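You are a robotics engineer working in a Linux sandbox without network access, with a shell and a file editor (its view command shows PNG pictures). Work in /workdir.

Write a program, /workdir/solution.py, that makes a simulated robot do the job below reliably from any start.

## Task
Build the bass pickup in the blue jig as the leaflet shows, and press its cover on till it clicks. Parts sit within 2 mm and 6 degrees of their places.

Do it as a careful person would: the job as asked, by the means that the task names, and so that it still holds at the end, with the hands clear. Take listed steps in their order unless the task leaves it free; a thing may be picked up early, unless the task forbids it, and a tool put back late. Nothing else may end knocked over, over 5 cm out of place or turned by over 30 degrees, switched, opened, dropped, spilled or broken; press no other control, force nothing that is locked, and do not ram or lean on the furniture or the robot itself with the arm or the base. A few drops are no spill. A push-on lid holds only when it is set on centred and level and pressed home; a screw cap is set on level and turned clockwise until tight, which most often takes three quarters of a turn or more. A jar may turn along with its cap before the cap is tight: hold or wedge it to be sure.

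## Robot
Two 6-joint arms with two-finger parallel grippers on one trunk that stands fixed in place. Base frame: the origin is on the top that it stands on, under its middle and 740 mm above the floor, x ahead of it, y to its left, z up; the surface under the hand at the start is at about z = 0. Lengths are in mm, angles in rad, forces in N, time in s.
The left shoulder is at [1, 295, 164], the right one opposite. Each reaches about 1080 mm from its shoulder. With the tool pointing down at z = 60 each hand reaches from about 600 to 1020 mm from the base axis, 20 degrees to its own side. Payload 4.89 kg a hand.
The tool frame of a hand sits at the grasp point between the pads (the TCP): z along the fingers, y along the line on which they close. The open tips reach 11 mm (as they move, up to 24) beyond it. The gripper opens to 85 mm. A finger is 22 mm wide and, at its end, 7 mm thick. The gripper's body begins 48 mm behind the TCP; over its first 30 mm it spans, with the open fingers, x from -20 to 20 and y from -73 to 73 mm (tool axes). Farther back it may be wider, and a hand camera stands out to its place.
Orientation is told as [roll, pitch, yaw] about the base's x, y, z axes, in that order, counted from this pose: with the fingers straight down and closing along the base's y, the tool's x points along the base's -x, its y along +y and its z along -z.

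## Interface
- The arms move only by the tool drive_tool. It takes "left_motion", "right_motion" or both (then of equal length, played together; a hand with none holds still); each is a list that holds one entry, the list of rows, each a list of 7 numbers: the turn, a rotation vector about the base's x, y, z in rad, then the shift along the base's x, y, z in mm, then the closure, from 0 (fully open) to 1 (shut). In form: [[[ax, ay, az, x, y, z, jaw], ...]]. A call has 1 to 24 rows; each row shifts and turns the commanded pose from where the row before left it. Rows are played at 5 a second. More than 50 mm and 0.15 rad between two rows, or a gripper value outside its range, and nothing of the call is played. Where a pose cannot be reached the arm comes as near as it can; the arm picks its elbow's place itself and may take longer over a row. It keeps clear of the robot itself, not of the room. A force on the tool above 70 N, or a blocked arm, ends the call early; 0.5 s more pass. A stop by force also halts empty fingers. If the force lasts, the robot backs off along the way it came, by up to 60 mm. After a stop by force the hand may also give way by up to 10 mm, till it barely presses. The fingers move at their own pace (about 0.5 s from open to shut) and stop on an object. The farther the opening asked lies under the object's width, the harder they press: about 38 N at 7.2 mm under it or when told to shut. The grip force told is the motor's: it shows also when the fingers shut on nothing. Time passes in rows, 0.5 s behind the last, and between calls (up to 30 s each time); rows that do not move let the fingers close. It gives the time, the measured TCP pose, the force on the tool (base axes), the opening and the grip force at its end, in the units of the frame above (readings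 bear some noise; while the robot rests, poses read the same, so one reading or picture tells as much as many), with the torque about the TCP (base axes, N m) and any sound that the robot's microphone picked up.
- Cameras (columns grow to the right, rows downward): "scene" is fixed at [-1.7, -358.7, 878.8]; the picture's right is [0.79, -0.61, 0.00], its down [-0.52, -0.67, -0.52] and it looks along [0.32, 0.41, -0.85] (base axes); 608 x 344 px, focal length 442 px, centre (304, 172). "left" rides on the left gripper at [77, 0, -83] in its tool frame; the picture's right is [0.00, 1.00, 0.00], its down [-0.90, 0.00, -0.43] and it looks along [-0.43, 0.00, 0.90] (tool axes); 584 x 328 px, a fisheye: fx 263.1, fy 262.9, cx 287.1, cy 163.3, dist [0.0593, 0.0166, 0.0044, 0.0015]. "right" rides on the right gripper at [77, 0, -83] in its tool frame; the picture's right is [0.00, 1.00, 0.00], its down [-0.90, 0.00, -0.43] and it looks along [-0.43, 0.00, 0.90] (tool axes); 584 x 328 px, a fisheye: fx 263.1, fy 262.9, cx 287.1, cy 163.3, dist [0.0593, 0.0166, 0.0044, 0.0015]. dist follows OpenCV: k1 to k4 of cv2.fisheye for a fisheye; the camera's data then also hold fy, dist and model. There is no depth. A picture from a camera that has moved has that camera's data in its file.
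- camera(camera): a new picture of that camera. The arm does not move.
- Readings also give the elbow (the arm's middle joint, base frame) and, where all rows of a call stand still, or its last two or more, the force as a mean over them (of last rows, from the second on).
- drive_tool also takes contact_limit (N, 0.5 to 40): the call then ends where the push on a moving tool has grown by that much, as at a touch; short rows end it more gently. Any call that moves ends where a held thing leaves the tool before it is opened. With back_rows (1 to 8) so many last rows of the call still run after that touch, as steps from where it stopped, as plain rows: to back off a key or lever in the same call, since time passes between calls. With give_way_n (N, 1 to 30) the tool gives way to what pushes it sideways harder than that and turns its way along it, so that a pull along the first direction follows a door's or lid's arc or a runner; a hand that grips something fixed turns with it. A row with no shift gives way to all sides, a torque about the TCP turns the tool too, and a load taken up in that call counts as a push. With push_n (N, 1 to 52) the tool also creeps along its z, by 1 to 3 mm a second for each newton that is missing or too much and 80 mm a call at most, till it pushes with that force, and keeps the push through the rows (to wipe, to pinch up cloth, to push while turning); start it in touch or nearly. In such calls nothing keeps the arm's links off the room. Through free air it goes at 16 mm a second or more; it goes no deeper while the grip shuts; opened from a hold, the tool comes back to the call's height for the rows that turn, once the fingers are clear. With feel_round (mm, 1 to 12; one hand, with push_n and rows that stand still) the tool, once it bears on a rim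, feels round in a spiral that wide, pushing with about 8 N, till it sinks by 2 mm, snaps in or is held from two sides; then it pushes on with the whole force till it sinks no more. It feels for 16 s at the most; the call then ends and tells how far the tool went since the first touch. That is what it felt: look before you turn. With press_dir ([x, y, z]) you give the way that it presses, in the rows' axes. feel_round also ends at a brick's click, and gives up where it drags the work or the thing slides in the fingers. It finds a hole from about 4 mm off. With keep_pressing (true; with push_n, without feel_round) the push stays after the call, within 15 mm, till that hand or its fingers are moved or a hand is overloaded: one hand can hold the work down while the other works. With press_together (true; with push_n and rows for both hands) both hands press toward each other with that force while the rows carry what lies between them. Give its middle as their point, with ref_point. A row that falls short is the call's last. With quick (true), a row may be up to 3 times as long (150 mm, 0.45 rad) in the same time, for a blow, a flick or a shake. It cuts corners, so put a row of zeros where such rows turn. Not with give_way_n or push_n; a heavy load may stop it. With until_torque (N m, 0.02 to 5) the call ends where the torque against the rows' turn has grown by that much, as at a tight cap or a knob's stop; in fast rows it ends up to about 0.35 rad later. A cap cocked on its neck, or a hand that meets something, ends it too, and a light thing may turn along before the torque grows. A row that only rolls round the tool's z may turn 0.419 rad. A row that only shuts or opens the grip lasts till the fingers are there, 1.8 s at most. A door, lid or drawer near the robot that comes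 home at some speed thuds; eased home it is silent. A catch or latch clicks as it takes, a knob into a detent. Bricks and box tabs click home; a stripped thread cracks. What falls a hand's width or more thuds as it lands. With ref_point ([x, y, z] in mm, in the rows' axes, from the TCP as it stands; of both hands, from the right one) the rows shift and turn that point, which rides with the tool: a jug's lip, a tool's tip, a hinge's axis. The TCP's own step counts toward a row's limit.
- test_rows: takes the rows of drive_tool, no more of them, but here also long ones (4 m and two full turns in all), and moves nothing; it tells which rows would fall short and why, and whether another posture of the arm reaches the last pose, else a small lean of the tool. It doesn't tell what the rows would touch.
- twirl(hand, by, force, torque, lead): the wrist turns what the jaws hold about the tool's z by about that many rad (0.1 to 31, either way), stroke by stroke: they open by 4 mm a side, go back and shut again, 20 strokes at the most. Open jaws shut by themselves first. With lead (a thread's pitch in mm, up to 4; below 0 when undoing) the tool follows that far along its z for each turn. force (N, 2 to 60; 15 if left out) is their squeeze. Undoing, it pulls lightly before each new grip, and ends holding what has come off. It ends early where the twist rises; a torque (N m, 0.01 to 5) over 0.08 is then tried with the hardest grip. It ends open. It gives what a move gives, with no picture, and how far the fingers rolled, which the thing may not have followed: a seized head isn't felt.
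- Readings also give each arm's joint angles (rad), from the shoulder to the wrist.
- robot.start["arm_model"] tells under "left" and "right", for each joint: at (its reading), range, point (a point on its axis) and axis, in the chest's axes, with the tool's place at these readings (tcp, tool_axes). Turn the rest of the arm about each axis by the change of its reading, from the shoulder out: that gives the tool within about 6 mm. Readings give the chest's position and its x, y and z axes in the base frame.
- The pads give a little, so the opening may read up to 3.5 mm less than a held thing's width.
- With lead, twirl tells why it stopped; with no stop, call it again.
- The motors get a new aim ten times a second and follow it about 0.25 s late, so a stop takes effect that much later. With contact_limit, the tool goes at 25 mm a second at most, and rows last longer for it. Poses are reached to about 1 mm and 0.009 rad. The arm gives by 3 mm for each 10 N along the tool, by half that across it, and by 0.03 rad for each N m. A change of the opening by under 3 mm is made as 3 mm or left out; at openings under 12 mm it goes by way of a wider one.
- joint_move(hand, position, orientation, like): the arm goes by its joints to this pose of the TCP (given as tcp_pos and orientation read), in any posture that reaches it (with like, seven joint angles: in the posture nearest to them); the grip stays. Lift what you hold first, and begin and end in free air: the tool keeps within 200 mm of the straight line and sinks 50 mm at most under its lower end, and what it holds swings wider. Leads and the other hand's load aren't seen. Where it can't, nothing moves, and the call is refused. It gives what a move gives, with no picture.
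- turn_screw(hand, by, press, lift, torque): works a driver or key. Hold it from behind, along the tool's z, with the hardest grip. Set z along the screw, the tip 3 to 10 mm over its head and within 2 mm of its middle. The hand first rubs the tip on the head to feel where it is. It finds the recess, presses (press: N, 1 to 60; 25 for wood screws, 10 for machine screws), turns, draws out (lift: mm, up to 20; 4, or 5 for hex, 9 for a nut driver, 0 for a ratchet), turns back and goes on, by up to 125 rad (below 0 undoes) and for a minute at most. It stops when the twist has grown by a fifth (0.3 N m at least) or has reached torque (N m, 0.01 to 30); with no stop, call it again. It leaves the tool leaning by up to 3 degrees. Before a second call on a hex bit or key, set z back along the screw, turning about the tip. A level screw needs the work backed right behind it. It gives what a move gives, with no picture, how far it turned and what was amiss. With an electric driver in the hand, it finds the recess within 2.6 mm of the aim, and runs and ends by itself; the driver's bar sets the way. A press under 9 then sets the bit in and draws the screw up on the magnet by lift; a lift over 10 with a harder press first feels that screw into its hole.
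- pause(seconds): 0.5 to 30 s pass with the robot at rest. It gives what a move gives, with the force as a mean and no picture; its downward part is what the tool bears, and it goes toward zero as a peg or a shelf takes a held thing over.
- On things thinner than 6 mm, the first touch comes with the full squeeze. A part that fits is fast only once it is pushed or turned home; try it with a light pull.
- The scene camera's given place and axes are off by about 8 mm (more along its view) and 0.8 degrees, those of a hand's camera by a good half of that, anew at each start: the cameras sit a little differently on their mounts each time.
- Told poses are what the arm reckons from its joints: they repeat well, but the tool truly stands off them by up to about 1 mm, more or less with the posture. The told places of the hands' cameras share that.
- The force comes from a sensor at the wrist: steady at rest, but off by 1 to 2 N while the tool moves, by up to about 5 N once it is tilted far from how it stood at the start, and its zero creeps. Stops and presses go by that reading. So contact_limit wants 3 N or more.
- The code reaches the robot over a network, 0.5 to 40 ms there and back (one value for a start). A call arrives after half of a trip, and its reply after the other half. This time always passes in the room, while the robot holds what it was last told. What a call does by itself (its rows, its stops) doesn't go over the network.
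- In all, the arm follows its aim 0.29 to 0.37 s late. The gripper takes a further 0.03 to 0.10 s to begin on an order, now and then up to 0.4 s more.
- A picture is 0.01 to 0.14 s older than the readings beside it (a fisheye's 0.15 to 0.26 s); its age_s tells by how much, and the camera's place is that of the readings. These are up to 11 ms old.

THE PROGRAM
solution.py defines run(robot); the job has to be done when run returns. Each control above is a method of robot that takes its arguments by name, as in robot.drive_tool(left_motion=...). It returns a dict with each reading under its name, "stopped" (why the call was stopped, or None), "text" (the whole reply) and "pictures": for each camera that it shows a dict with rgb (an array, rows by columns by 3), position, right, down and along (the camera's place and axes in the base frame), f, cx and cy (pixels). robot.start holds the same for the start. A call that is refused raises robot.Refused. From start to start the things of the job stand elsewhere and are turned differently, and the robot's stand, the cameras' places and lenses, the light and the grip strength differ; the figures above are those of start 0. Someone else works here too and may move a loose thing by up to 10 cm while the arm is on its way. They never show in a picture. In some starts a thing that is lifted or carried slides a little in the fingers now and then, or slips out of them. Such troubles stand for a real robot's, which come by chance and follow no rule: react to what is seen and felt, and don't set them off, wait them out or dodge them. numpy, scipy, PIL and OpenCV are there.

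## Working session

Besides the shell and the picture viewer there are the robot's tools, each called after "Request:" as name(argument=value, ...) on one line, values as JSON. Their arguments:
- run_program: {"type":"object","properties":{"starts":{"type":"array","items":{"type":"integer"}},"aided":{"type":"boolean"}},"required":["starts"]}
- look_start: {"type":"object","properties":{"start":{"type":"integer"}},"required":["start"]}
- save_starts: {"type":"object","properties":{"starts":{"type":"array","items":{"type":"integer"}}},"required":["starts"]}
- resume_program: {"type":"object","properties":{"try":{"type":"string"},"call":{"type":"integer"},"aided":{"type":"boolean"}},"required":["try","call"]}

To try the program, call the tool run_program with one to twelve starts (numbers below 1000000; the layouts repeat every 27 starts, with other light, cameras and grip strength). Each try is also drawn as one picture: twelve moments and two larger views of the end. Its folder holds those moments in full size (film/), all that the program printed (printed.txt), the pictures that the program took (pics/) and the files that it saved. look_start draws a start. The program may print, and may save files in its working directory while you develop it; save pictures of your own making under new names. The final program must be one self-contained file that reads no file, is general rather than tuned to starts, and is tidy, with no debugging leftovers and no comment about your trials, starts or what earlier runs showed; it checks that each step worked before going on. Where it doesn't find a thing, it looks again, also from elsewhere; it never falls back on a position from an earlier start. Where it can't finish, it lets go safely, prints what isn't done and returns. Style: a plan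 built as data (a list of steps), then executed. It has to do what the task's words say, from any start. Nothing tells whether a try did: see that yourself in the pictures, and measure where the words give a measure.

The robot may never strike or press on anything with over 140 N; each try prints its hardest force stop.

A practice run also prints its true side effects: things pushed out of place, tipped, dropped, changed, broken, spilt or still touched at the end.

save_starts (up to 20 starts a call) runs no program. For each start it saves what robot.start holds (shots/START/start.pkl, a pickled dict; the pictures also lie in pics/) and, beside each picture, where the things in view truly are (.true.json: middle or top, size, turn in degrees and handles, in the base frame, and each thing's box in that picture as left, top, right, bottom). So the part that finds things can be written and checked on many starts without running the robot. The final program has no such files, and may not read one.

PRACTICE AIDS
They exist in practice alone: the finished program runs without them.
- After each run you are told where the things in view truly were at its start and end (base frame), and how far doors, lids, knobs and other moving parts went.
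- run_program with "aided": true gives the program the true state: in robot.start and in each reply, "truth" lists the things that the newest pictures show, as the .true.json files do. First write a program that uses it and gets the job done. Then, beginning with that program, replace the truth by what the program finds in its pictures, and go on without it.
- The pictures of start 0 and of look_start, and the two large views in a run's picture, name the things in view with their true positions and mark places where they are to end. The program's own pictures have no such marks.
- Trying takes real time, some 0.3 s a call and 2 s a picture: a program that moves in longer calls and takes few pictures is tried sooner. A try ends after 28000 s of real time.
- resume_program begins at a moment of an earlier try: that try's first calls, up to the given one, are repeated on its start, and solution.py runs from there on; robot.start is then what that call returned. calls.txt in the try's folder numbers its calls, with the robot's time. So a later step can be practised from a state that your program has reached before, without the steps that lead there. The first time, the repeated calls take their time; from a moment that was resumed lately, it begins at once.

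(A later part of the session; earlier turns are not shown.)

```bash
cd /workdir && cat cfg.py && cat build.py && wc -l src/* && cat src/1_shapes.py src/2_vision.py
```

```text
STOP_AT=2; DROPS=(0,0); DROP={1:3.7}; RESUME=('/workdir/runs/019_start114/state01.pkl',1,107)
"""python build.py [devfile.py ...] : concatenates src into solution.py (with dev files appended)."""
import sys,glob
def source(): return '\n\n'.join(open(f).read().strip('\n')+'\n' for f in sorted(glob.glob('/workdir/src/[0-9]_*.py')))
if __name__=='__main__':
    s=source()+''.join('\n\n'+open(f).read() for f in sys.argv[1:])
    compile(s,'solution.py','exec'); open('/workdir/solution.py','w').write(s); print(len(s.splitlines()),'lines')
   336 src/1_shapes.py
   406 src/2_vision.py
   273 src/3_motion.py
   256 src/4_finding.py
   115 src/5_grips.py
   241 src/6_scout.py
   424 src/7_job.py
    30 src/8_plan.py
  2081 total
"""Build the bass pickup in its blue jig, in the order of the leaflet, and click its cover on.

Parts are found by fitting their drawings to the edges in the hand cameras' pictures. PLAN, at the
end of this file, lists the steps; each is carried out and checked before the next one begins.

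Lengths are in mm and angles in rad. A frame is a 4 x 4 matrix; a pose is the six numbers x, y, z,
roll, pitch, yaw. A part's frame lies in the middle of its underside, x along it and z up. A hand's
frame lies at the TCP with z up the fingers, y along their closing line and the camera toward -x.
"""
import contextlib
import copy
import functools
import itertools
import re
from collections import namedtuple
from dataclasses import dataclass

import cv2
import numpy as np
from numpy.linalg import inv, norm
from scipy import ndimage
from scipy.spatial.transform import Rotation


class Trouble(Exception):
    """Something did not work out; the step that met it may look again and retry."""


class Stuck(Exception):
    """The job cannot go on."""


# ---------------------------------------------------------------- frames

def frame(x=0.0, y=0.0, z=0.0, roll=0.0, pitch=0.0, yaw=0.0):
    result = np.eye(4)
    result[:3, :3] = Rotation.from_euler("xyz", [roll, pitch, yaw]).as_matrix()
    result[:3, 3] = x, y, z
    return result


def wrap(angle, period=2 * np.pi):
    return (angle + period / 2) % period - period / 2


def pose_of(matrix, near_yaw=0.0):
    roll, pitch, yaw = Rotation.from_matrix(matrix[:3, :3]).as_euler("xyz")
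    return np.r_[matrix[:3, 3], roll, pitch, near_yaw + wrap(yaw - near_yaw)]


def yaw_of(matrix):
    return np.arctan2(matrix[1, 0], matrix[0, 0])


def tilt_of(matrix):
    return np.arccos(np.clip(matrix[2, 2], -1, 1))


def levelled(matrix, z=0.0):
    return frame(*matrix[:2, 3], z, yaw=yaw_of(matrix))


def apply(matrix, points):
    """Points (n, 3) carried by one frame or by a stack of frames."""
    return np.asarray(points, float) @ np.swapaxes(matrix[..., :3, :3], -1, -2) + matrix[..., None, :3, 3]


def spot(matrix, point):
    return apply(matrix, [point])[0]


def nudge(step):
    """The frame (or stack of frames) of a shift and a rotation vector."""
    step = np.asarray(step, float)
    result = np.zeros(step.shape[:-1] + (4, 4))
    result[..., :3, :3] = Rotation.from_rotvec(step[..., 3:]).as_matrix()
    result[..., :3, 3] = step[..., :3]
    result[..., 3, 3] = 1
    return result


def step_between(first, second):
    """The shift and rotation vector that lead from one frame to another, in the first one's axes."""
    change = inv(first) @ second
    return np.r_[change[:3, 3], Rotation.from_matrix(change[:3, :3]).as_rotvec()]


def unit(vectors):
    return vectors / (norm(vectors, axis=-1, keepdims=True) + 1e-12)


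def raised(pose, by):
    return pose + [0, 0, by, 0, 0, 0]


# ---------------------------------------------------------------- drawings of the things

TRAY_TOP, RACK_TOP, BLOCK_TOP = 8.0, 12.5, 14.5
PLATE_SEAT, PLATE_THICK, SPACER_THICK, MAGNET_THICK, COIL_THICK, COVER_HIGH = 28.4, 1.8, 6.5, 6.1, 12.7, 22.0
PIN_X, PIN_TOP, PIN_RADIUS, ROW_Y, POLE_PITCH = 51.0, 20.5, 1.3, 12.5, 18.0
POLE_RADIUS, POLE_LONG, POLE_BEVEL = 4.75, 19.0, 0.7
POLE_XS = POLE_PITCH * np.arange(-2, 3)
SIDES = (-1, 1)
RACK_HOLES = np.array([(x, -205 + 32 * k) for x in (-105, -65) for k in range(-2, 3)], float)


def box(x, y, z):
    """A box from its three spans, each a pair of ends or half a width."""
    return np.array([(-span, span) if np.isscalar(span) else sorted(span) for span in (x, y, z)], float).T


def samples(points, directions):
    """Rows of a point, the edge's direction there and a weight: the samples of one edge err alike,
    so that many count for little more than a few."""
    return np.c_[points, directions, np.full(len(points), 1 / (0.25 + 0.12 * len(points)))]


def line(start, end, spacing=2.5, trim=1.5):
    start, end = np.array(start, float), np.array(end, float)
    length = norm(end - start)
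    along = (end - start) / length
    steps = np.linspace(trim, length - trim, max(2, round(length / spacing)))
    return samples(start + steps[:, None] * along, np.tile(along, (len(steps), 1)))


def rim(solid, z, spacing=2.5, trim=1.5):
    (x0, y0, _), (x1, y1, _) = solid
    corners = [(x0, y0, z), (x1, y0, z), (x1, y1, z), (x0, y1, z)]
    return np.vstack([line(corners[k - 1], corners[k], spacing, trim) for k in range(4)])


def ring(x, y, z, radius, count, arc=(0, 2 * np.pi)):
    turn = arc[0] + (np.arange(count) + 0.5) * (arc[1] - arc[0]) / count
    outward = np.c_[np.cos(turn), np.sin(turn), np.zeros(count)]
    return samples((x, y, z) + radius * outward, np.cross((0, 0, 1), outward))


@dataclass(eq=False)
class Shape:
    name: str
    boxes: list             # what it fills, to tell what it hides and what would touch it
    edges: list = ()        # samples of the edges that show in a picture
    face: list = ()         # lines on its top that show its own colour
    holes: list = ()        # the mouths of its holes for pole pieces
    round: bool = False     # a cylinder about z, whose edges are drawn as seen from +x and above
    kind: object = None     # the usual drawing of the same part

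    def __post_init__(self):
        self.boxes, self.kind = np.array(self.boxes), self.kind or self
        self.edges = np.vstack(self.edges) if len(self.edges) else np.zeros((0, 7))
        self.face = np.vstack(self.face)[:, :3] if len(self.face) else np.zeros((0, 3))
        self.low, self.high = self.boxes[:, 0].min(0), self.boxes[:, 1].max(0)


def draw_jig():
    base, pad, top = box(85.1, 50.1, (0, 20)), box(49.9, 18.7, (20, 26.7)), 32.5
    boxes, edges = [base, pad], [rim(base, 20, 3.5, 3), rim(base, 0, 5, 3), rim(pad, pad[1, 2], 4)]
    for end in SIDES:
        boxes.append(box((63.3 * end, 67.7 * end), 34.6, (20, top)))
        edges += [line((63.3 * end, -30.1, z), (63.3 * end, 30.1, z)) for z in (20.5, top)]
        edges.append(line((67.7 * end, -34.6, top), (67.7 * end, 34.6, top), 4))
        for side in SIDES:
            boxes.append(box((40.6 * end, 63.3 * end), (30.1 * side, 34.6 * side), (20, top)))
            edges += [line((40.6 * end, y * side, z), (63.3 * end, y * side, z), 3)
                      for y in (30.1, 34.6) for z in (20.2, top)]
    return Shape("jig", boxes, edges, [rim(box(77, 43, 0), 20, 12)])


def draw_plate():
    sheet = box(62, 29, (0, PLATE_THICK))
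    pins = [box(PIN_RADIUS, PIN_RADIUS, (0, PIN_TOP)) + (PIN_X * end, ROW_Y * side, 0) for end in SIDES for side in SIDES]
    return Shape("baseplate", [sheet] + pins, [rim(sheet, PLATE_THICK, 2, 3)],
                 [rim(box(42, y, 0), PLATE_THICK, 8) for y in (8, 22)])


def draw_spacer():
    top = SPACER_THICK
    whole, slot = box(57, 12, (0, top)), box(44.6, 6.5, (0, top))
    boxes = [box(57, (6.5 * side, 12 * side), (0, top)) for side in SIDES]
    boxes += [box((44.6 * end, 57 * end), 12, (0, top)) for end in SIDES]
    edges = [rim(whole, top), rim(whole, 0, 4), rim(slot, top), rim(slot, 0, 4)]
    edges += [ring(PIN_X * end, 0, top, 1.7, 10) for end in SIDES]
    return Shape("spacer", boxes, edges, [rim(box(47, 9.2, 0), top, 5)])


def draw_magnet():
    top = MAGNET_THICK
    return Shape("magnet", [box(44, 6, (0, top))], [rim(box(44, 5.8, 0), top, 1.7)], [rim(box(40, 2, 0), top, 5)])


def draw_coil():
    top = COIL_THICK
    whole = box(57, 12, (0, top))
    edges = [rim(whole, top)] + [ring(x, 0, top, 4.8, 16) for x in POLE_XS]
    edges += [ring(PIN_X * end, 0, top, 1.55, 8) for end in SIDES]
    return Shape("coil", [whole], edges, [rim(box(46, 8.5, 0), top, 5)], [(x, 0, top) for x in POLE_XS])


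def draw_cover():
    whole = box(61.2, 28.3, (0, COVER_HIGH))
    edges = [rim(whole, COVER_HIGH), rim(whole, 0, 4)]
    edges += [ring(x, ROW_Y * side, COVER_HIGH, 5.45, 12) for x in POLE_XS for side in SIDES]
    return Shape("cover", [whole], edges, [rim(box(50, y, 0), COVER_HIGH, 8) for y in (2, 23)])


def draw_tumbled(shape):
    """A flat part with the edges that show when it leans or stands on its side."""
    edges, (x, y, top) = [shape.edges], shape.high
    if shape in (MAGNET, COIL):
        edges.append(shape.edges * [1, 1, -1, 1, 1, 1, 1] + [0, 0, top, 0, 0, 0, 0])
    if shape in (MAGNET, SPACER, COVER):
        edges += [line((x * end, y * side, 0), (x * end, y * side, top), 1.5, 1) for end in SIDES for side in SIDES]
    return Shape(shape.name, shape.boxes, edges, [shape.face], kind=shape)


def draw_pole(outline_only=False):
    """Unlike the other parts, a pole piece has its frame in its very middle."""
    half, radius, bevel = POLE_LONG / 2, POLE_RADIUS, POLE_BEVEL
    top = (8, (np.pi - 1.1, np.pi + 1.1)) if outline_only else (20,)
    edges = [ring(0, 0, half - bevel / 2, radius - bevel / 2, *top),
             ring(0, 0, bevel / 2 - half, radius - bevel / 2, 8, (-1.3, 1.3))]
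    edges += [line((0, radius * side, -half), (0, radius * side, half), 2.2, 2) for side in SIDES]
    return Shape("pole piece", [box(radius, radius, half)], edges, [ring(0, 0, half, 2, 6)], round=True)


def draw_trays():
    """Both trays, in the bench's frame: midway between them, x away from the robot."""
    trays = [box(135, (120 * side, 290 * side), (-1, TRAY_TOP)) for side in SIDES]
    rack = box((-122, -48), (-284, -126), (0, RACK_TOP))
    edges = [rim(tray, z, 6, 4) for tray in trays for z in (0, TRAY_TOP)]
    edges += [rim(rack, z, 6, 4) for z in (TRAY_TOP, RACK_TOP)]
    edges += [ring(x, y, RACK_TOP, 5.0, 12) for x, y in RACK_HOLES]
    return Shape("trays", trays + [rack], edges, holes=[(x, y, RACK_TOP) for x, y in RACK_HOLES])


JIG, PLATE, SPACER, MAGNET = draw_jig(), draw_plate(), draw_spacer(), draw_magnet()
COIL, COVER, POLE, TRAYS = draw_coil(), draw_cover(), draw_pole(), draw_trays()
POLE_OUTLINE = draw_pole(outline_only=True)
TUMBLED = {shape: draw_tumbled(shape) for shape in (PLATE, SPACER, MAGNET, COIL, COVER)}

# What stands round the trays, in the bench's frame: the wall, its shelf, the cabinet, the leaflet.
FURNITURE = Shape("furniture", [box((385, 500), 1200, (0, 1200)), box((140, 500), 1200, (545, 640)),
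                                box((-600, 115), (-1200, -690), (0, 290))])
LEAFLET = Shape("leaflet", [box((0, 200), 214, (0, 320))])
LEAFLET_FRAME = frame(x=132, pitch=0.5)
BENCH_TOP = Shape("bench", [box(2000, 2000, (-50, 0))])
TRUNK = Shape("trunk", [box((-100, 70), 50, (0, 135))])
ARM_FOOT = Shape("arm's foot", [box(x, y, (0, 90)) for x, y in ((76, 30), (58, 58), (30, 76))])


@dataclass(eq=False)
class Thing:
    shape: Shape
    frame: np.ndarray
    views: list = ()        # close pictures of it where it is now

    @property
    def position(self):
        return self.frame[:3, 3]


def width_of(shape):
    return shape.high[1] - shape.low[1]


def tip_reach(opening):
    """How far the finger tips stand beyond the TCP."""
    return np.interp(opening, [17, 25, 34, 51, 68, 85], [24.4, 24.2, 23.4, 20.9, 16.8, 11.0])


def finger_boxes(opening):
    half, tip = opening / 2, -tip_reach(opening)
    sections = [(11, (half, half + 7.2), (tip, tip + 38)),
                (8, (half + 7, half + 11), (tip + 10, tip + 38)),
                (8, (half + 7, half + 16), (tip + 24, tip + 38)),
                (20, (max(half - 10, 6), half + 24), (tip + 38, tip + 52)),
                (20, (6, half + 36), (tip + 52, 48)),
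                (20, (0, half + 36), (48, 60))]
    return [box(x, np.array(y) * side, z) for x, y, z in sections for side in SIDES]


@functools.cache
def swept_tips(width, opening):
    """Points on the finger tips, both at an opening and shut to a width."""
    points = skin(finger_boxes(width)[:2] + finger_boxes(opening)[:2], 4)
    return points[points[:, 2] < 0]


@functools.cache
def hand_skin(opening):
    """Points on a hand, its camera and its wrist."""
    fingers = finger_boxes(opening)
    body = [box(20, 64 + opening / 9, (48, 90)), box(40, 42, (78, 150)), box((-104, -40), 24, (70, 120))]
    return np.vstack([skin(fingers[:2], 4), skin(fingers[2:6], 7), skin(fingers[6:] + body, 14),
                      skin([box(42, 42, (150, 280))], 30)])


def skin(boxes, spacing):
    """Points spread over the faces of boxes."""
    points = []
    for low, high in boxes:
        ticks = [np.linspace(a, b, int(np.ceil((b - a) / spacing)) + 1) for a, b in zip(low, high)]
        grid = np.stack(np.meshgrid(*ticks), -1).reshape(-1, 3)
        points.append(grid[((grid == low) | (grid == high)).any(1)])
    return np.vstack(points)


def gaps(points, things, limit=30.0):
    """For each point the distance to the nearest thing, below zero inside one, `limit` at most."""
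    result = np.full(len(points), limit)
    for thing in things:
        local = apply(inv(thing.frame), points)
        near = np.flatnonzero(((local > thing.shape.low - limit) & (local < thing.shape.high + limit)).all(1))
        if len(near):
            low, high = thing.shape.boxes[:, 0], thing.shape.boxes[:, 1]
            out = np.maximum(low - local[near, None], local[near, None] - high)
            distance = norm(np.maximum(out, 0), axis=2) + np.minimum(out.max(2), 0)
            result[near] = np.minimum(result[near], distance.min(1))
    return result


def hidden(points, eye, things):
    """Which points lie behind one of the things, seen from the eye."""
    result = np.zeros(len(points), bool)
    for thing in things:
        back = inv(thing.frame)
        start = apply(back, points)[:, None]
        way = spot(back, eye) - start
        way[abs(way) < 1e-9] = 1e-9
        first = (thing.shape.boxes[:, 0] + 0.2 - start) / way
        second = (thing.shape.boxes[:, 1] - 0.2 - start) / way
        enter, leave = np.minimum(first, second).max(2), np.maximum(first, second).min(2)
        result |= ((enter < leave) & (leave > 0) & (enter < 1)).any(1)
    return result


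# ---------------------------------------------------------------- pictures

def camera_frame(picture):
    result = np.eye(4)
    axes = np.array([picture["right"], picture["down"], picture["along"]], float).T
    result[:3, :3] = Rotation.from_matrix(axes).as_matrix()
    result[:3, 3] = picture["position"]
    return result


def tint_of(picture):
< truncated lines 365-473 >
...    ends = [tuple(int(16 * v) for v in pixel + 4 * side * normal[::-1] * [-1, 1]) for side in SIDES]
                cv2.line(known, *ends, (normal[0] ** 2 - normal[1] ** 2, 2 * normal[0] * normal[1]), 3, shift=4)
        edges = self.edge_map(0) * (1 - cv2.dilate(blind, np.ones((5, 5))))[..., None]
        result = copy.copy(self)
        result.edge_maps = {0: edges * ((unit(edges) * known).sum(2, keepdims=True) < 0.7)}
        return result


def edge_map(rgb):
    """For each pixel an edge's doubled direction, of length 1 for a clear edge and 0 for none."""
    image = cv2.GaussianBlur(np.log(rgb + 25), (0, 0), 0.8)
    across, down = (cv2.Sobel(image, -1, dx, 1 - dx, scale=1 / 8) for dx in (1, 0))
    doubled = np.dstack([(across ** 2 - down ** 2).sum(2), 2 * (across * down).sum(2)])
    return doubled / (norm(doubled, axis=2, keepdims=True) + 0.035 ** 2)


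def facing(shape, frames, eye):
    """The frames of a round shape turned about its axis, and end for end, to face the eye."""
    if not shape.round:
        return frames
    toward = eye - frames[..., :3, 3]
    axis = frames[..., :3, 2] * np.sign((frames[..., :3, 2] * toward).sum(-1, keepdims=True))
    side = unit(np.cross(axis, toward))
    result = frames.copy()
    result[..., :3, :3] = np.stack([np.cross(side, axis), side, axis], -1)
    return result


def trace(view, frames, edges):
    """Edge samples as points in space, as pixels and as unit normals in the picture."""
    points = apply(frames, edges[:, :3])
    pixels = view.project(points)
    along = unit(view.project(apply(frames, edges[:, :3] + 0.1 * edges[:, 3:6])) - pixels)
    return points, pixels, along[..., ::-1] * [-1, 1]


def visible_edges(thing, view, others):
    place = facing(thing.shape, thing.frame, view.eye)
    screens = [other for other in others if other is not thing] + ([] if thing.shape.round else [thing])
    points = apply(place, thing.shape.edges[:, :3])
    shown = view.shows(points, screens)
    if view.outlines_only:
        shown &= ~hidden(2 * points - view.eye, view.eye, [thing])
    return thing.shape.edges[shown], place


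def find_edges(view, pixels, normals, reach):
    """How far along each normal the picture's edge lies, and how clear it is (0 to 1)."""
    offsets = np.arange(-reach - 1, reach + 1.01, 0.25)
    along = normals[:, ::-1] * [-1, 1]
    profile = np.mean([view.sample((pixels + side * along)[:, None] + normals[:, None] * offsets[:, None],
                                   how=cv2.INTER_CUBIC) for side in (-1.2, 0, 1.2)], 0)
    slope, offsets = norm(profile[:, 6:] - profile[:, :-6], axis=2) / 1.5, offsets[3:-3]
    peaks = (slope[:, 1:-1] >= slope[:, :-2]) & (slope[:, 1:-1] > slope[:, 2:])
    merit = peaks * slope[:, 1:-1] * np.exp(-0.5 * (offsets[1:-1] / reach) ** 2)
    best, rows = merit.argmax(1) + 1, np.arange(len(pixels))
    before, top, after = (slope[rows, best + k] for k in (-1, 0, 1))
    fine = np.clip(0.5 * (before - after) / np.minimum(before - 2 * top + after, -1e-6), -1, 1)
    level = top / (norm(profile[rows, best + 3], axis=1) + 60)
    return offsets[best] + 0.25 * fine, np.clip((level - 0.015) / 0.035, 0, 1) * (merit.max(1) > 0)


def crowded(pixels, normals, all_pixels, all_normals):
    """Which samples have a parallel edge so near that the two blur into one."""
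    apart = all_pixels[None] - pixels[:, None]
    across = abs((apart * normals[:, None]).sum(2))
    parallel = abs(normals @ all_normals.T) > 0.96
    return (parallel & (across > 0.5) & (across < 2.4) & (norm(apart, axis=2) < 7)).any(1)


def measure(group, view, others, reach):
    """Compare the drawings of things with a picture: points, their misses in pixels, weights and
    the change of each miss with a shift of its point."""
    traced = []
    for thing in group:
        edges, place = visible_edges(thing, view, [*group, *others])
        traced.append((*trace(view, place, edges), edges[:, 6]))
    points, pixels, normals, shares = (np.concatenate(column) for column in zip(*traced))
    if not len(points):
        return points, np.zeros(0), np.zeros(0), points
    miss, weight = find_edges(view, pixels, normals, reach)
    weight = weight * shares * np.where(crowded(pixels, normals, pixels, normals), 0.3, 1)
    slopes = np.stack([((view.project(points + 0.01 * axis) - pixels) * normals).sum(1) / 0.01
                       for axis in np.eye(3)], 1)
    return points, miss, weight, slopes


def levers(place, points, slopes):
    """How the misses change as the points are nudged in the axes of a frame."""
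    return np.hstack([slopes @ place[:3, :3], np.cross(points - place[:3, 3], slopes) @ place[:3, :3]])


def trust(miss, weight, reach):
    return weight / (1 + (miss / max(0.4, reach / 4)) ** 2)


def fit(group, views, spread, others=(), reaches=(2.5, 2, 1.5, 1.25, 1.25), expected=None):
    """Move things, as one piece, onto the edges in the pictures. `spread` tells how far the first
    may lie from where it is expected, along and about its own axes."""
    lead = group[0]
    expected = lead.frame if expected is None else expected
    stiffness = 1 / np.array(spread, float) ** 2
    for reach in reaches:
        matrix, vector = np.diag(stiffness), stiffness * step_between(lead.frame, expected)
        for view in views:
            points, miss, weight, slopes = measure(group, view, others, reach)
            rows = levers(lead.frame, points, slopes)
            weighted = rows.T * trust(miss, weight, reach)
            matrix, vector = matrix + weighted @ rows, vector + weighted @ miss
        shift(group, lead.frame @ nudge(np.linalg.solve(matrix, vector)))


def shift(group, new_frame):
    """Put the first thing of a group at a new frame and take the others along."""
    change = new_frame @ inv(group[0].frame)
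    for thing in group:
        thing.frame = change @ thing.frame


def agreement(group, views, others=(), within=1.0):
    """The share of the visible edges of things that the pictures bear out to within some pixels, on
    their poorer way: lengthwise or crosswise."""
    found, count = np.zeros(2), np.zeros(2)
    for thing, view in itertools.product(group, views):
        edges, place = visible_edges(thing, view, others)
        if len(edges):
            _, pixels, normals = trace(view, place, edges)
            miss, weight = find_edges(view, pixels, normals, within + 0.5)
            parallel = edge_support(view, pixels[None], normals[None], 0)[0] > 0.1
            found += ((abs(miss) < within) * np.minimum(2 * weight, 1) * parallel) @ edges[:, 3:5] ** 2
            count += (edges[:, 3:5] ** 2).sum(0)
    return (found / np.maximum(count, 0.25 * (group[0].shape.edges[:, 3:5] ** 2).sum(0))).min()


def edge_support(view, pixels, normals, blur):
    doubled = view.sample(pixels, view.edge_map(blur))
    return (doubled[..., 0] * (normals[..., 0] ** 2 - normals[..., 1] ** 2)
            + doubled[..., 1] * 2 * normals[..., 0] * normals[..., 1])


def support(thing, frames, views, others, blur, most=120):
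    """For each of many frames near a thing's own, how well its edges would lie on the pictures'."""
    total = np.zeros(len(frames))
    for view in views:
        edges, _ = visible_edges(thing, view, others)
        if len(edges):
            picked = edges[np.linspace(0, len(edges) - 1, min(most, len(edges))).astype(int)]
            _, pixels, normals = trace(view, facing(thing.shape, frames, view.eye), picked)
            total += edge_support(view, pixels, normals, blur) @ picked[:, 6] * len(edges) / len(picked)
    return total


def home_in(thing, views, spread, others=(), rounds=4, tries=700):
    """Search round a thing's frame, ever more narrowly, for the one that the pictures support best."""
    random = np.random.default_rng(0)
    spread = np.array(spread, float)
    middle, scatter = np.zeros(6), np.diag(spread ** 2)
    for blur in np.geomspace(2.0, 0.7, rounds).round(1):
        steps = random.multivariate_normal(middle, scatter, tries)
        steps[0] = middle
        merit = support(thing, thing.frame @ nudge(steps), views, others, blur)
        best = steps[np.argsort(-merit)[:tries // 35]]
        middle = best[0]
        scatter = (best - middle).T @ (best - middle) / len(best) + np.diag((0.04 * spread) ** 2)
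    thing.frame = thing.frame @ nudge(middle)


def calibrate(arm, views, targets, others, reaches):
    """Find how the camera truly sits on its mount, from views of things that stand on the bench."""
    stiffness = 1 / np.r_[[8, 8, 8, 0.02, 0.02, 0.02], np.tile([20, 20, 0.01, 1e-5, 1e-5, 0.1], len(targets)),
                          np.tile([0.3, 0.3, 0.3, 0.0012, 0.0012, 0.0012], len(views))] ** 2
    for reach in reaches:
        state = np.concatenate([step_between(np.eye(4), arm.mount), np.zeros(6 * len(targets))]
                               + [step_between(np.eye(4), view.slack) for view in views])
        matrix, vector = np.diag(stiffness), -stiffness * state
        for (k, view), (j, target) in itertools.product(enumerate(views), enumerate(targets)):
            points, miss, weight, slopes = measure([target], view, [*targets, *others], reach)
            rows = np.zeros((len(points), len(state) // 6, 6))
            rows[:, 0] = -levers(view.frame, points, slopes)
            rows[:, 1 + j] = levers(target.frame, points, slopes)
            rows[:, 1 + len(targets) + k] = rows[:, 0] * (reach <= 4)
            rows = rows.reshape(len(points), len(state))
            weighted = rows.T * trust(miss, weight, reach)
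            matrix, vector = matrix + weighted @ rows, vector + weighted @ miss
        steps = iter(nudge(np.linalg.solve(matrix, vector).reshape(-1, 6)))
        arm.mount = arm.mount @ next(steps)
        for target in targets:
            target.frame = target.frame @ next(steps)
        for view in views:
            view.slack = view.slack @ next(steps)


class Chart:
    """A level grid, onto which pictures are laid to search them at a true scale."""

    def __init__(self, middle, half, cell):
        self.xs, self.ys = (np.arange(-h, h + cell / 2, cell) + m for m, h in zip(middle, half))
        self.cell = cell

    def points(self, z):
        x, y = np.meshgrid(self.xs, self.ys, indexing="ij")
        return np.dstack([x, y, np.full(x.shape, float(z))])

    def lay(self, view, z, things=()):
        """The picture as it would look from straight above, and where it tells anything."""
        points = self.points(z)
        coarse = points[::4, ::4]
        clear = view.shows(coarse.reshape(-1, 3), things).reshape(coarse.shape[:2])
        clear = np.kron(ndimage.binary_erosion(clear, border_value=1), np.ones((4, 4), bool))
        return view.sample(view.project(points), how=cv2.INTER_CUBIC).clip(0, 255), clear[:len(self.xs), :len(self.ys)]

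    def stamp(self, points, values, size):
        """A square kernel with values put at level offsets from its middle."""
        half = int(size / self.cell) + 2
        kernel = np.zeros((2 * half + 1, 2 * half + 1), np.float32)
        cells = np.round(points[:, :2] / self.cell).astype(int) + half
        np.add.at(kernel, tuple(cells.T), values)
        return kernel

    def peaks(self, merit, least, apart, most):
        """The cells of the highest separate peaks."""
        tops = (merit == ndimage.maximum_filter(merit, 2 * int(apart / self.cell) + 1)) & (merit > least)
        return sorted(zip(*np.nonzero(tops)), key=lambda cell: -merit[cell])[:most]


def slide(image, kernel):
    return cv2.filter2D(image, -1, kernel, borderType=cv2.BORDER_CONSTANT)


def match_outline(shape, view, chart, foot):
    """The likeliest level frames of a shape in one picture, by its top edges. Those that run
    crosswise count as much as those that run lengthwise, however few they are."""
    top = np.bincount(np.round(shape.edges[:, 2]).astype(int)).argmax()
    edges = shape.edges[abs(shape.edges[:, 2] - top) < 1]
    weights = (edges[:, 3:5] ** 2 / (edges[:, 3:5] ** 2).sum(0)).mean(1)
    image, clear = chart.lay(view, foot + top)
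    clear = clear & view.sample(view.project(chart.points(foot + top)), view.edge_map(0)).any(2)
    doubled = cv2.GaussianBlur(edge_map(image) * clear[..., None], (0, 0), 1.0)
    size, yaws, merits = norm(edges[:, :2], axis=1).max(), np.arange(0, np.pi, 0.06), []
    for yaw in yaws:
        points = apply(frame(yaw=yaw), edges[:, :3])
        turn = 2 * (np.arctan2(edges[:, 4], edges[:, 3]) + yaw)
        merits.append(slide(doubled[..., 0], chart.stamp(points, np.cos(turn) * weights, size))
                      - slide(doubled[..., 1], chart.stamp(points, np.sin(turn) * weights, size)))
    merit, best = np.max(merits, 0), np.argmax(merits, 0)
    return [(merit[i, j], frame(chart.xs[i], chart.ys[j], foot, yaw=yaws[best[i, j]]))
            for i, j in chart.peaks(merit, 0.2, 10, 8)]


def find_trays(views):
    """The bench's frame, roughly, from where the pictures show two wooden trays; else None."""
    chart = Chart((380, 0), (330, 750), 5)
    wood, seen = 0, 0
    for view in views:
        image, clear = chart.lay(view, TRAY_TOP)
        red, green, blue = np.moveaxis(np.log(image + 5), 2, 0)
        warm = red - blue - np.percentile((red - blue)[clear], 35) if clear.any() else red * 0
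        wood = wood + clear * ((warm > 0.35) & (green - blue > 0.45 * (red - blue)))
        seen = seen + clear
    vote = (np.minimum(1.5 * wood / np.maximum(seen, 1), 1) - 0.3 * (seen > 0)).astype(np.float32)
    grid = Chart((0, 0), (160, 315), 5).points(TRAY_TOP - 1).reshape(-1, 3)
    gap = gaps(grid, [Thing(TRAYS, np.eye(4))])
    values = np.where(gap < 0, 1.0, np.where(gap < 25, -1.0, 0.0)) / (gap < 0).sum()
    merit = slide(vote, chart.stamp(grid, values, 320))
    merit[chart.xs < 220] = 0
    for i, j in chart.peaks(merit, 0.25, 100, 1):
        return frame(chart.xs[i], chart.ys[j])
    return None


def find_blue_jig(views, chart, screens):
    """The jig's frame, give or take half a turn, from where the pictures show its blue; else None."""
    views = [view.blueness() for view in views]
    blue, seen = 0, 0
    for image, clear in (chart.lay(view, 15, screens) for view in views):
        blue, seen = blue + clear * (image[..., 0] / 127.5 - 1), seen + clear
    vote = (blue / np.maximum(seen, 1)).astype(np.float32)
    grid = Chart((0, 0), (110, 75), chart.cell).points(0).reshape(-1, 3)
    out = (abs(grid[:, :2]) - JIG.high[:2]).max(1)
    margin, around = (out < -2) & (out > -18), (out > 6) & (out < 22)
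    values, yaws = (margin / margin.sum() - around / around.sum()) / 2, np.arange(0, np.pi, 0.06)
    merits = [slide(vote, chart.stamp(apply(frame(yaw=yaw), grid), values, 140)) for yaw in yaws]
    for i, j in chart.peaks(np.max(merits, 0), 0.72, 100, 1):
        jig = Thing(JIG, frame(chart.xs[i], chart.ys[j], yaw=yaws[np.argmax(merits, 0)[i, j]]))
        fit([jig], views, (8, 8, 0.01, 1e-5, 1e-5, 0.08), screens, (12, 8, 6, 4, 3))
        return jig.frame
    return None
```

```bash
cd /workdir && cat src/3_motion.py
```

```text
# ---------------------------------------------------------------- moving the arms

JAW_SPAN = 85.0
ELBOW_MOST = 2.70       # folded farther, an arm meets its own shoulder
WORK_HIGH = 215.0       # up to this height of the TCP, a wrist passes under the shelf
UNSEEN_TOP = 42.0       # loose parts that were not noticed stay below this


class Arm:
    """One arm: its joints, its camera, where it was last told to be and what it holds."""

    def __init__(self, name, start):
        self.name = name
        model = start["arm_model"][name]
        chest = frame(*start["chest position"])
        chest[:3, :3] = np.array(start["chest axes"]).T
        joints = [k for k, axis in enumerate(model["axis"]) if any(axis)]
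        self.rest, self.range = np.array(model["at"])[joints], np.array(model["range"])[joints]
        self.range[2, 1] = min(self.range[2, 1], ELBOW_MOST + 0.05)
        self.points = apply(chest, np.array(model["point"])[joints])
        self.axes = unit(np.array(model["axis"])[joints]) @ chest[:3, :3].T
        self.rest_hand = frame(*model["tcp"])
        self.rest_hand[:3, :3] = Rotation.from_matrix(np.array(model["tool_axes"]).T * [-1, 1, -1]).as_matrix()
        self.rest_hand = chest @ self.rest_hand
        self.aim = np.r_[start[name + "_tcp_pos"], start[name + "_orientation"]]
        self.opening = JAW_SPAN
        self.camera = inv(frame(*self.aim)) @ camera_frame(start["pictures"][name])
        self.tint, self.pictures = tint_of(start["pictures"][name]), 1
        self.mount, self.calibrated, self.parked = np.eye(4), False, False
        self.held, self.span = None, 0.0        # what it holds, and how wide that is
        self.grip = self.taken = np.eye(4)      # the held thing in the hand's frame: now and as taken
        self.middle = 0.0       # where along the hand's y its camera sees the pads meet

    def forward(self, angles):
        """The joints' points and axes, and the hand's frame."""
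        turns = Rotation.from_rotvec(self.axes * (angles - self.rest)[:, None]).as_matrix()
        turn, offset, points, axes = np.eye(3), np.zeros(3), [], []
        for point, axis, own in zip(self.points, self.axes, turns):
            points.append(turn @ point + offset)
            axes.append(turn @ axis)
            turn = turn @ own
            offset = points[-1] - turn @ point
        hand = np.eye(4)
        hand[:3, :3], hand[:3, 3] = turn, offset
        return np.array(points), np.array(axes), hand @ self.rest_hand

    def solve(self, pose):
        """The joint angles for a pose, with its yaw taken as it is wound; None if out of range."""
        goal, angles = frame(*pose), self.rest.copy()
        wrist, rest_wrist = (spot(hand, (0, 0, 240)) - self.points[0] for hand in (goal, self.rest_hand))
        swing = wrap(np.arctan2(wrist[1], wrist[0]) - np.arctan2(rest_wrist[1], rest_wrist[0]))
        angles[0] += swing * self.axes[0, 2]
        angles[-1] += (pose[5] - yaw_of(self.rest_hand) - swing) * self.axes[-1, 2]
        for _ in range(25):
            points, axes, hand = self.forward(angles)
            turn = Rotation.from_matrix(goal[:3, :3] @ hand[:3, :3].T).as_rotvec()
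            error = np.r_[goal[:3, 3] - hand[:3, 3], 200 * turn]
            if norm(error) < 1:
                return angles if self.leeway(angles) > 0.05 else None
            rows = np.hstack([np.cross(axes, hand[:3, 3] - points), 200 * axes]).T
            change = np.linalg.solve(rows.T @ rows + 100 * np.eye(6), rows.T @ error)
            angles = angles + change / max(1, abs(change).max() / 0.4)
        return None

    def leeway(self, angles):
        """How far the joints are from their ends, and the elbow and wrist from lying straight."""
        return min((angles - self.range[:, 0]).min(), (self.range[:, 1] - angles).min(),
                   angles[2] - 0.3, abs(np.sin(angles[4])) - 0.25)

    def links(self, angles):
        """Points along the forearm and the wrist, which are some 60 mm thick round them."""
        points, axes, hand = self.forward(angles)
        elbow, first, second, third = points[2:]
        chain = [elbow, first, second, second + axes[4] * ((third - second) @ axes[4]), spot(hand, (0, 0, 190))]
        return np.vstack([np.linspace(a, b, 6) for a, b in zip(chain, chain[1:])])

    def skin(self, opening):
        """Points on the hand and on what it holds, in the hand's frame."""
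        held = [apply(self.grip, skin(self.held.shape.boxes, 8))] if self.held else []
        return np.vstack([hand_skin(opening)] + held)


def between(first, second, step, turn):
    """Poses from the first (left out) to the second, no farther apart than a step and a turn."""
    change = second - first
    count = max(1, int(np.ceil(max(norm(change[:3]) / step, abs(change[3:]).sum() / turn))))
    return [first + change * k / count for k in range(1, count + 1)]


def rows_through(poses, opening):
    rows = []
    for first, second in zip(poses, poses[1:]):
        turn = Rotation.from_euler("xyz", second[3:]) * Rotation.from_euler("xyz", first[3:]).inv()
        turn = turn.as_rotvec() * (abs(second[3:] - first[3:]).max() > 1e-9)
        rows.append([*map(float, turn), *map(float, second[:3] - first[:3]), 1 - float(opening) / JAW_SPAN])
    return rows


class Rig:
    """The robot, and the room as far as it is known: plans ways through it and drives them."""

    def __init__(self, robot):
        self.robot, self.reading = robot, robot.start
        self.arms = {name: Arm(name, robot.start) for name in ("right", "left")}
        self.bench = self.leaflet = None
        self.body = [Thing(TRUNK, np.eye(4))] + [Thing(ARM_FOOT, frame(*arm.points[0, :2])) for arm in self.arms.values()]
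        self.room = []
        self.loose = []
        self.clicked = False

    def set_bench(self, place):
        self.bench, self.leaflet = Thing(TRAYS, place), Thing(LEAFLET, place @ LEAFLET_FRAME)
        self.room = [self.bench, self.leaflet, Thing(FURNITURE, place), Thing(BENCH_TOP, place)]

    def obstacles(self, *but):
        held = [arm.held for arm in self.arms.values()]
        return [thing for thing in self.room + self.body + self.loose if thing not in but and thing not in held]

    def pose(self, arm):
        told = frame(*self.reading[arm.name + "_tcp_pos"], *self.reading[arm.name + "_orientation"])
        return pose_of(told, arm.aim[5])

    def force(self, arm):
        return np.array(self.reading[arm.name + "_contact_force"])

    def width(self, arm):
        return self.reading[arm.name + "_width"]

    def drive(self, arm, *goals, step=45.0, turn=0.14, opening=None, settle=0, **options):
        """Go straight from goal to goal. Tells whether the way was gone to its end."""
        arm.opening = arm.opening if opening is None else float(np.clip(opening, 0, JAW_SPAN))
        arm.parked = False
        poses = [arm.aim]
        for goal in goals:
            poses += between(poses[-1], np.array(goal, float), step, turn)
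        poses += [poses[-1]] * settle
        while len(poses) > 1:
            part, poses = poses[:25], poses[24:]
            self.reading = self.robot.drive_tool(**{arm.name + "_motion": [rows_through(part, arm.opening)]},
                                                 **options)
            self.clicked |= bool(re.search("heard:.*(snap|click)", self.reading["text"]))
            reached, stopped = self.pose(arm), self.reading["stopped"] or ""
            if arm.held:
                arm.held.frame = frame(*reached) @ arm.grip
                if "left the tool" in stopped or self.width(arm) < arm.span - 4.5:
                    arm.aim, name, arm.held = reached, arm.held.shape.name, None
                    raise Trouble(f"the {name} slipped out of the fingers")
            if "row's line" in stopped:
                dense = np.vstack([np.linspace(a, b, 200) for a, b in zip(part, part[1:])])
                arm.aim = dense[norm((dense - reached) * [1, 1, 1, 50, 50, 50], axis=1).argmin()]
                return False
            if stopped or "out of reach" in self.reading["text"] or "push_n" in options:
                arm.aim = reached
                return False
            arm.aim = part[-1].copy()
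            if norm(self.force(arm)) < 2:
                arm.aim += 0.3 * (reached - part[-1])
        return True

    def creep(self, arm, *goals, force=4.0, step=1.5, settle=1):
        """Go slowly from goal to goal. Tells whether the hand met no such force."""
        return self.drive(arm, *goals, step=step, contact_limit=force, settle=settle)

    def set_opening(self, arm, opening):
        self.drive(arm, arm.aim, opening=opening)

    def look(self, arm):
        """Take a picture. Where the camera is told to ride on the hand is averaged over all of them."""
        picture = self.robot.camera(camera=arm.name)["pictures"][arm.name]
        arm.pictures += 1
        change = step_between(frame(*self.pose(arm)) @ arm.camera, camera_frame(picture))
        arm.camera = arm.camera @ nudge(change / arm.pictures)
        return View(picture, arm, self.width(arm))

    def clearance(self, points, poses, things):
        return gaps(np.vstack([apply(frame(*pose), points) for pose in poses]), things).min()

    def reaches(self, arm, pose):
        """Whether the joints allow a pose with the forearm and wrist clear of the room."""
        angles = arm.solve(pose)
        return angles is not None and gaps(arm.links(angles), self.room, 80.0).min() > 68

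    def short_rows(self, arm, poses):
        """The rows of a way that the robot itself finds out of reach, counted back from the last."""
        rows = rows_through([arm.aim] + list(poses), arm.opening)
        try:
            text = self.robot.test_rows(**{arm.name + "_motion": [rows]})["text"]
        except self.robot.Refused:
            return [len(rows)]
        listed = re.search(r"short: row ([\d, ]+)", text)
        return [len(rows) - int(row) for row in re.findall(r"\d+", listed[1])] if listed else [len(rows)] * ("short" in text)

    def route(self, arm, goal, opening, then=()):
        """A free way to a goal: up, across (if need be by the middle of the bench) and down."""
        points, things = arm.skin(max(opening, self.width(arm))), self.obstacles()
        if not all(self.reaches(arm, pose) for pose in (goal, *then)):
            return None
        middle = (arm.aim + goal) / 2
        hub = np.r_[self.bench.position[0] + 10, middle[1], 0, 0, 0, middle[5]]
        for height, vias in itertools.product((0, 95, 130, 170, WORK_HIGH), ([], [hub])):
            ends = [np.r_[pose[:2], max(pose[2], height), pose[3:]] for pose in (arm.aim, goal)]
            level = ends[:1] + [raised(via, (ends[0][2] + ends[1][2]) / 2) for via in vias] + ends[1:]
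            across = [pose for a, b in zip(level, level[1:]) for pose in between(a, b, 25, 0.2)]
            lowest = min(apply(frame(*pose), points)[:, 2].min() for pose in ends + across)
            if lowest < UNSEEN_TOP or self.clearance(points, across, things) < 10:
                continue
            if self.clearance(arm.skin(opening), between(ends[1], goal, 15, 1), things) < 1:
                return None
            if not all(self.reaches(arm, pose) for pose in across[::2]):
                continue
            way = [pose for pose, before in zip(level + [goal], [arm.aim] + level) if norm(pose - before) > 1e-6] or [goal]
            poses = [arm.aim] + way + list(then)
            short = self.short_rows(arm, [pose for a, b in zip(poses, poses[1:]) for pose in between(a, b, 200, 0.7)])
            if not short:
                return way
            if min(short) <= len(then):
                return None
        return None

    def travel(self, arm, goal, opening=None, then=()):
        """Go to a goal by a free way, if there is one that also allows the poses after it."""
        opening = arm.opening if opening is None else opening
        self.park(next(other for other in self.arms.values() if other is not arm))
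        if arm.aim[2] > WORK_HIGH + 80:
            self.drive(arm, np.r_[arm.aim[:2], WORK_HIGH, arm.aim[3:]])
        way = self.route(arm, goal, self.width(arm) if arm.held else opening, then)
        if way is None:
            return False
        if not self.drive(arm, *way, opening=opening, step=35 if arm.held else 48, settle=2):
            raise Trouble(f"the {arm.name} arm was stopped on its way")
        return True

    def come_forward(self, arm, bench):
        """Take a hand that may be behind the leaflet round its side, as the shelf leaves no way over it."""
        side = np.sign(arm.points[0, 1])
        x, y = (260, 170 * side) if bench is None else bench[:2, 3]
        if arm.aim[0] > x + 230:
            beside = side * max(side * arm.aim[1], side * y + 330)
            if not self.drive(arm, np.r_[arm.aim[0], beside, arm.aim[2:]], np.r_[x + 100, beside, arm.aim[2:]]):
                raise Trouble(f"the {arm.name} arm could not come round the leaflet")

    def park(self, arm):
        """Lift an arm high up before its own shoulder, where the other one can pass under it."""
        if arm.parked:
            return
        base = arm.points[0]
        goal = np.array([base[0] + 255, base[1] - 135 * np.sign(base[1]), 500, 0, 0, 0])
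        near = np.r_[goal[:2], max(arm.aim[2], WORK_HIGH), goal[3:]]
        way = self.route(arm, near, self.width(arm)) if self.room and arm.aim[2] < WORK_HIGH else None
        if not self.drive(arm, *(way or [np.r_[arm.aim[:2], near[2], arm.aim[3:]], near]), goal):
            raise Trouble(f"the {arm.name} arm could not be parked")
        arm.parked = True

    def windings(self, arm, place):
        """The poses of a hand's frame, one for each way to wind the wrist to it."""
        pose = pose_of(place)
        return [pose + [0, 0, 0, 0, 0, turns * 2 * np.pi] for turns in (-1, 0, 1)
                if abs(pose[5] + turns * 2 * np.pi) < 4.7]

    def face(self, arm, point, distance, yaw, pitch):
        """Bring a point into the free part of the camera's picture, as nearly in the way asked as
        the room allows. Tells whether it allows any way."""
        choices = sorted(itertools.product(np.arange(-4, 5) * np.pi / 4, (0, -0.25, 0.3, -0.55, 0.6), (1, 1.25, 1.6)),
                         key=lambda c: 0.5 * abs(c[0]) + 2 * abs(c[1]) + 2.5 * (c[2] - 1))
        opening = arm.opening if arm.held else JAW_SPAN
        points = arm.skin(opening)
        for turn, lean, farther in choices:
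            place = frame(*point, pitch=pitch + lean, yaw=yaw + turn)
            place = place @ frame(*(-arm.camera[:3, 3] - distance * farther * np.array([0.247, 0, -0.969])))
            for pose in sorted(self.windings(arm, place), key=lambda p: abs(p[5] - arm.aim[5])):
                if self.clearance(points, [pose], self.obstacles()) > 12 and self.travel(arm, pose, opening):
                    return True
        return False
```

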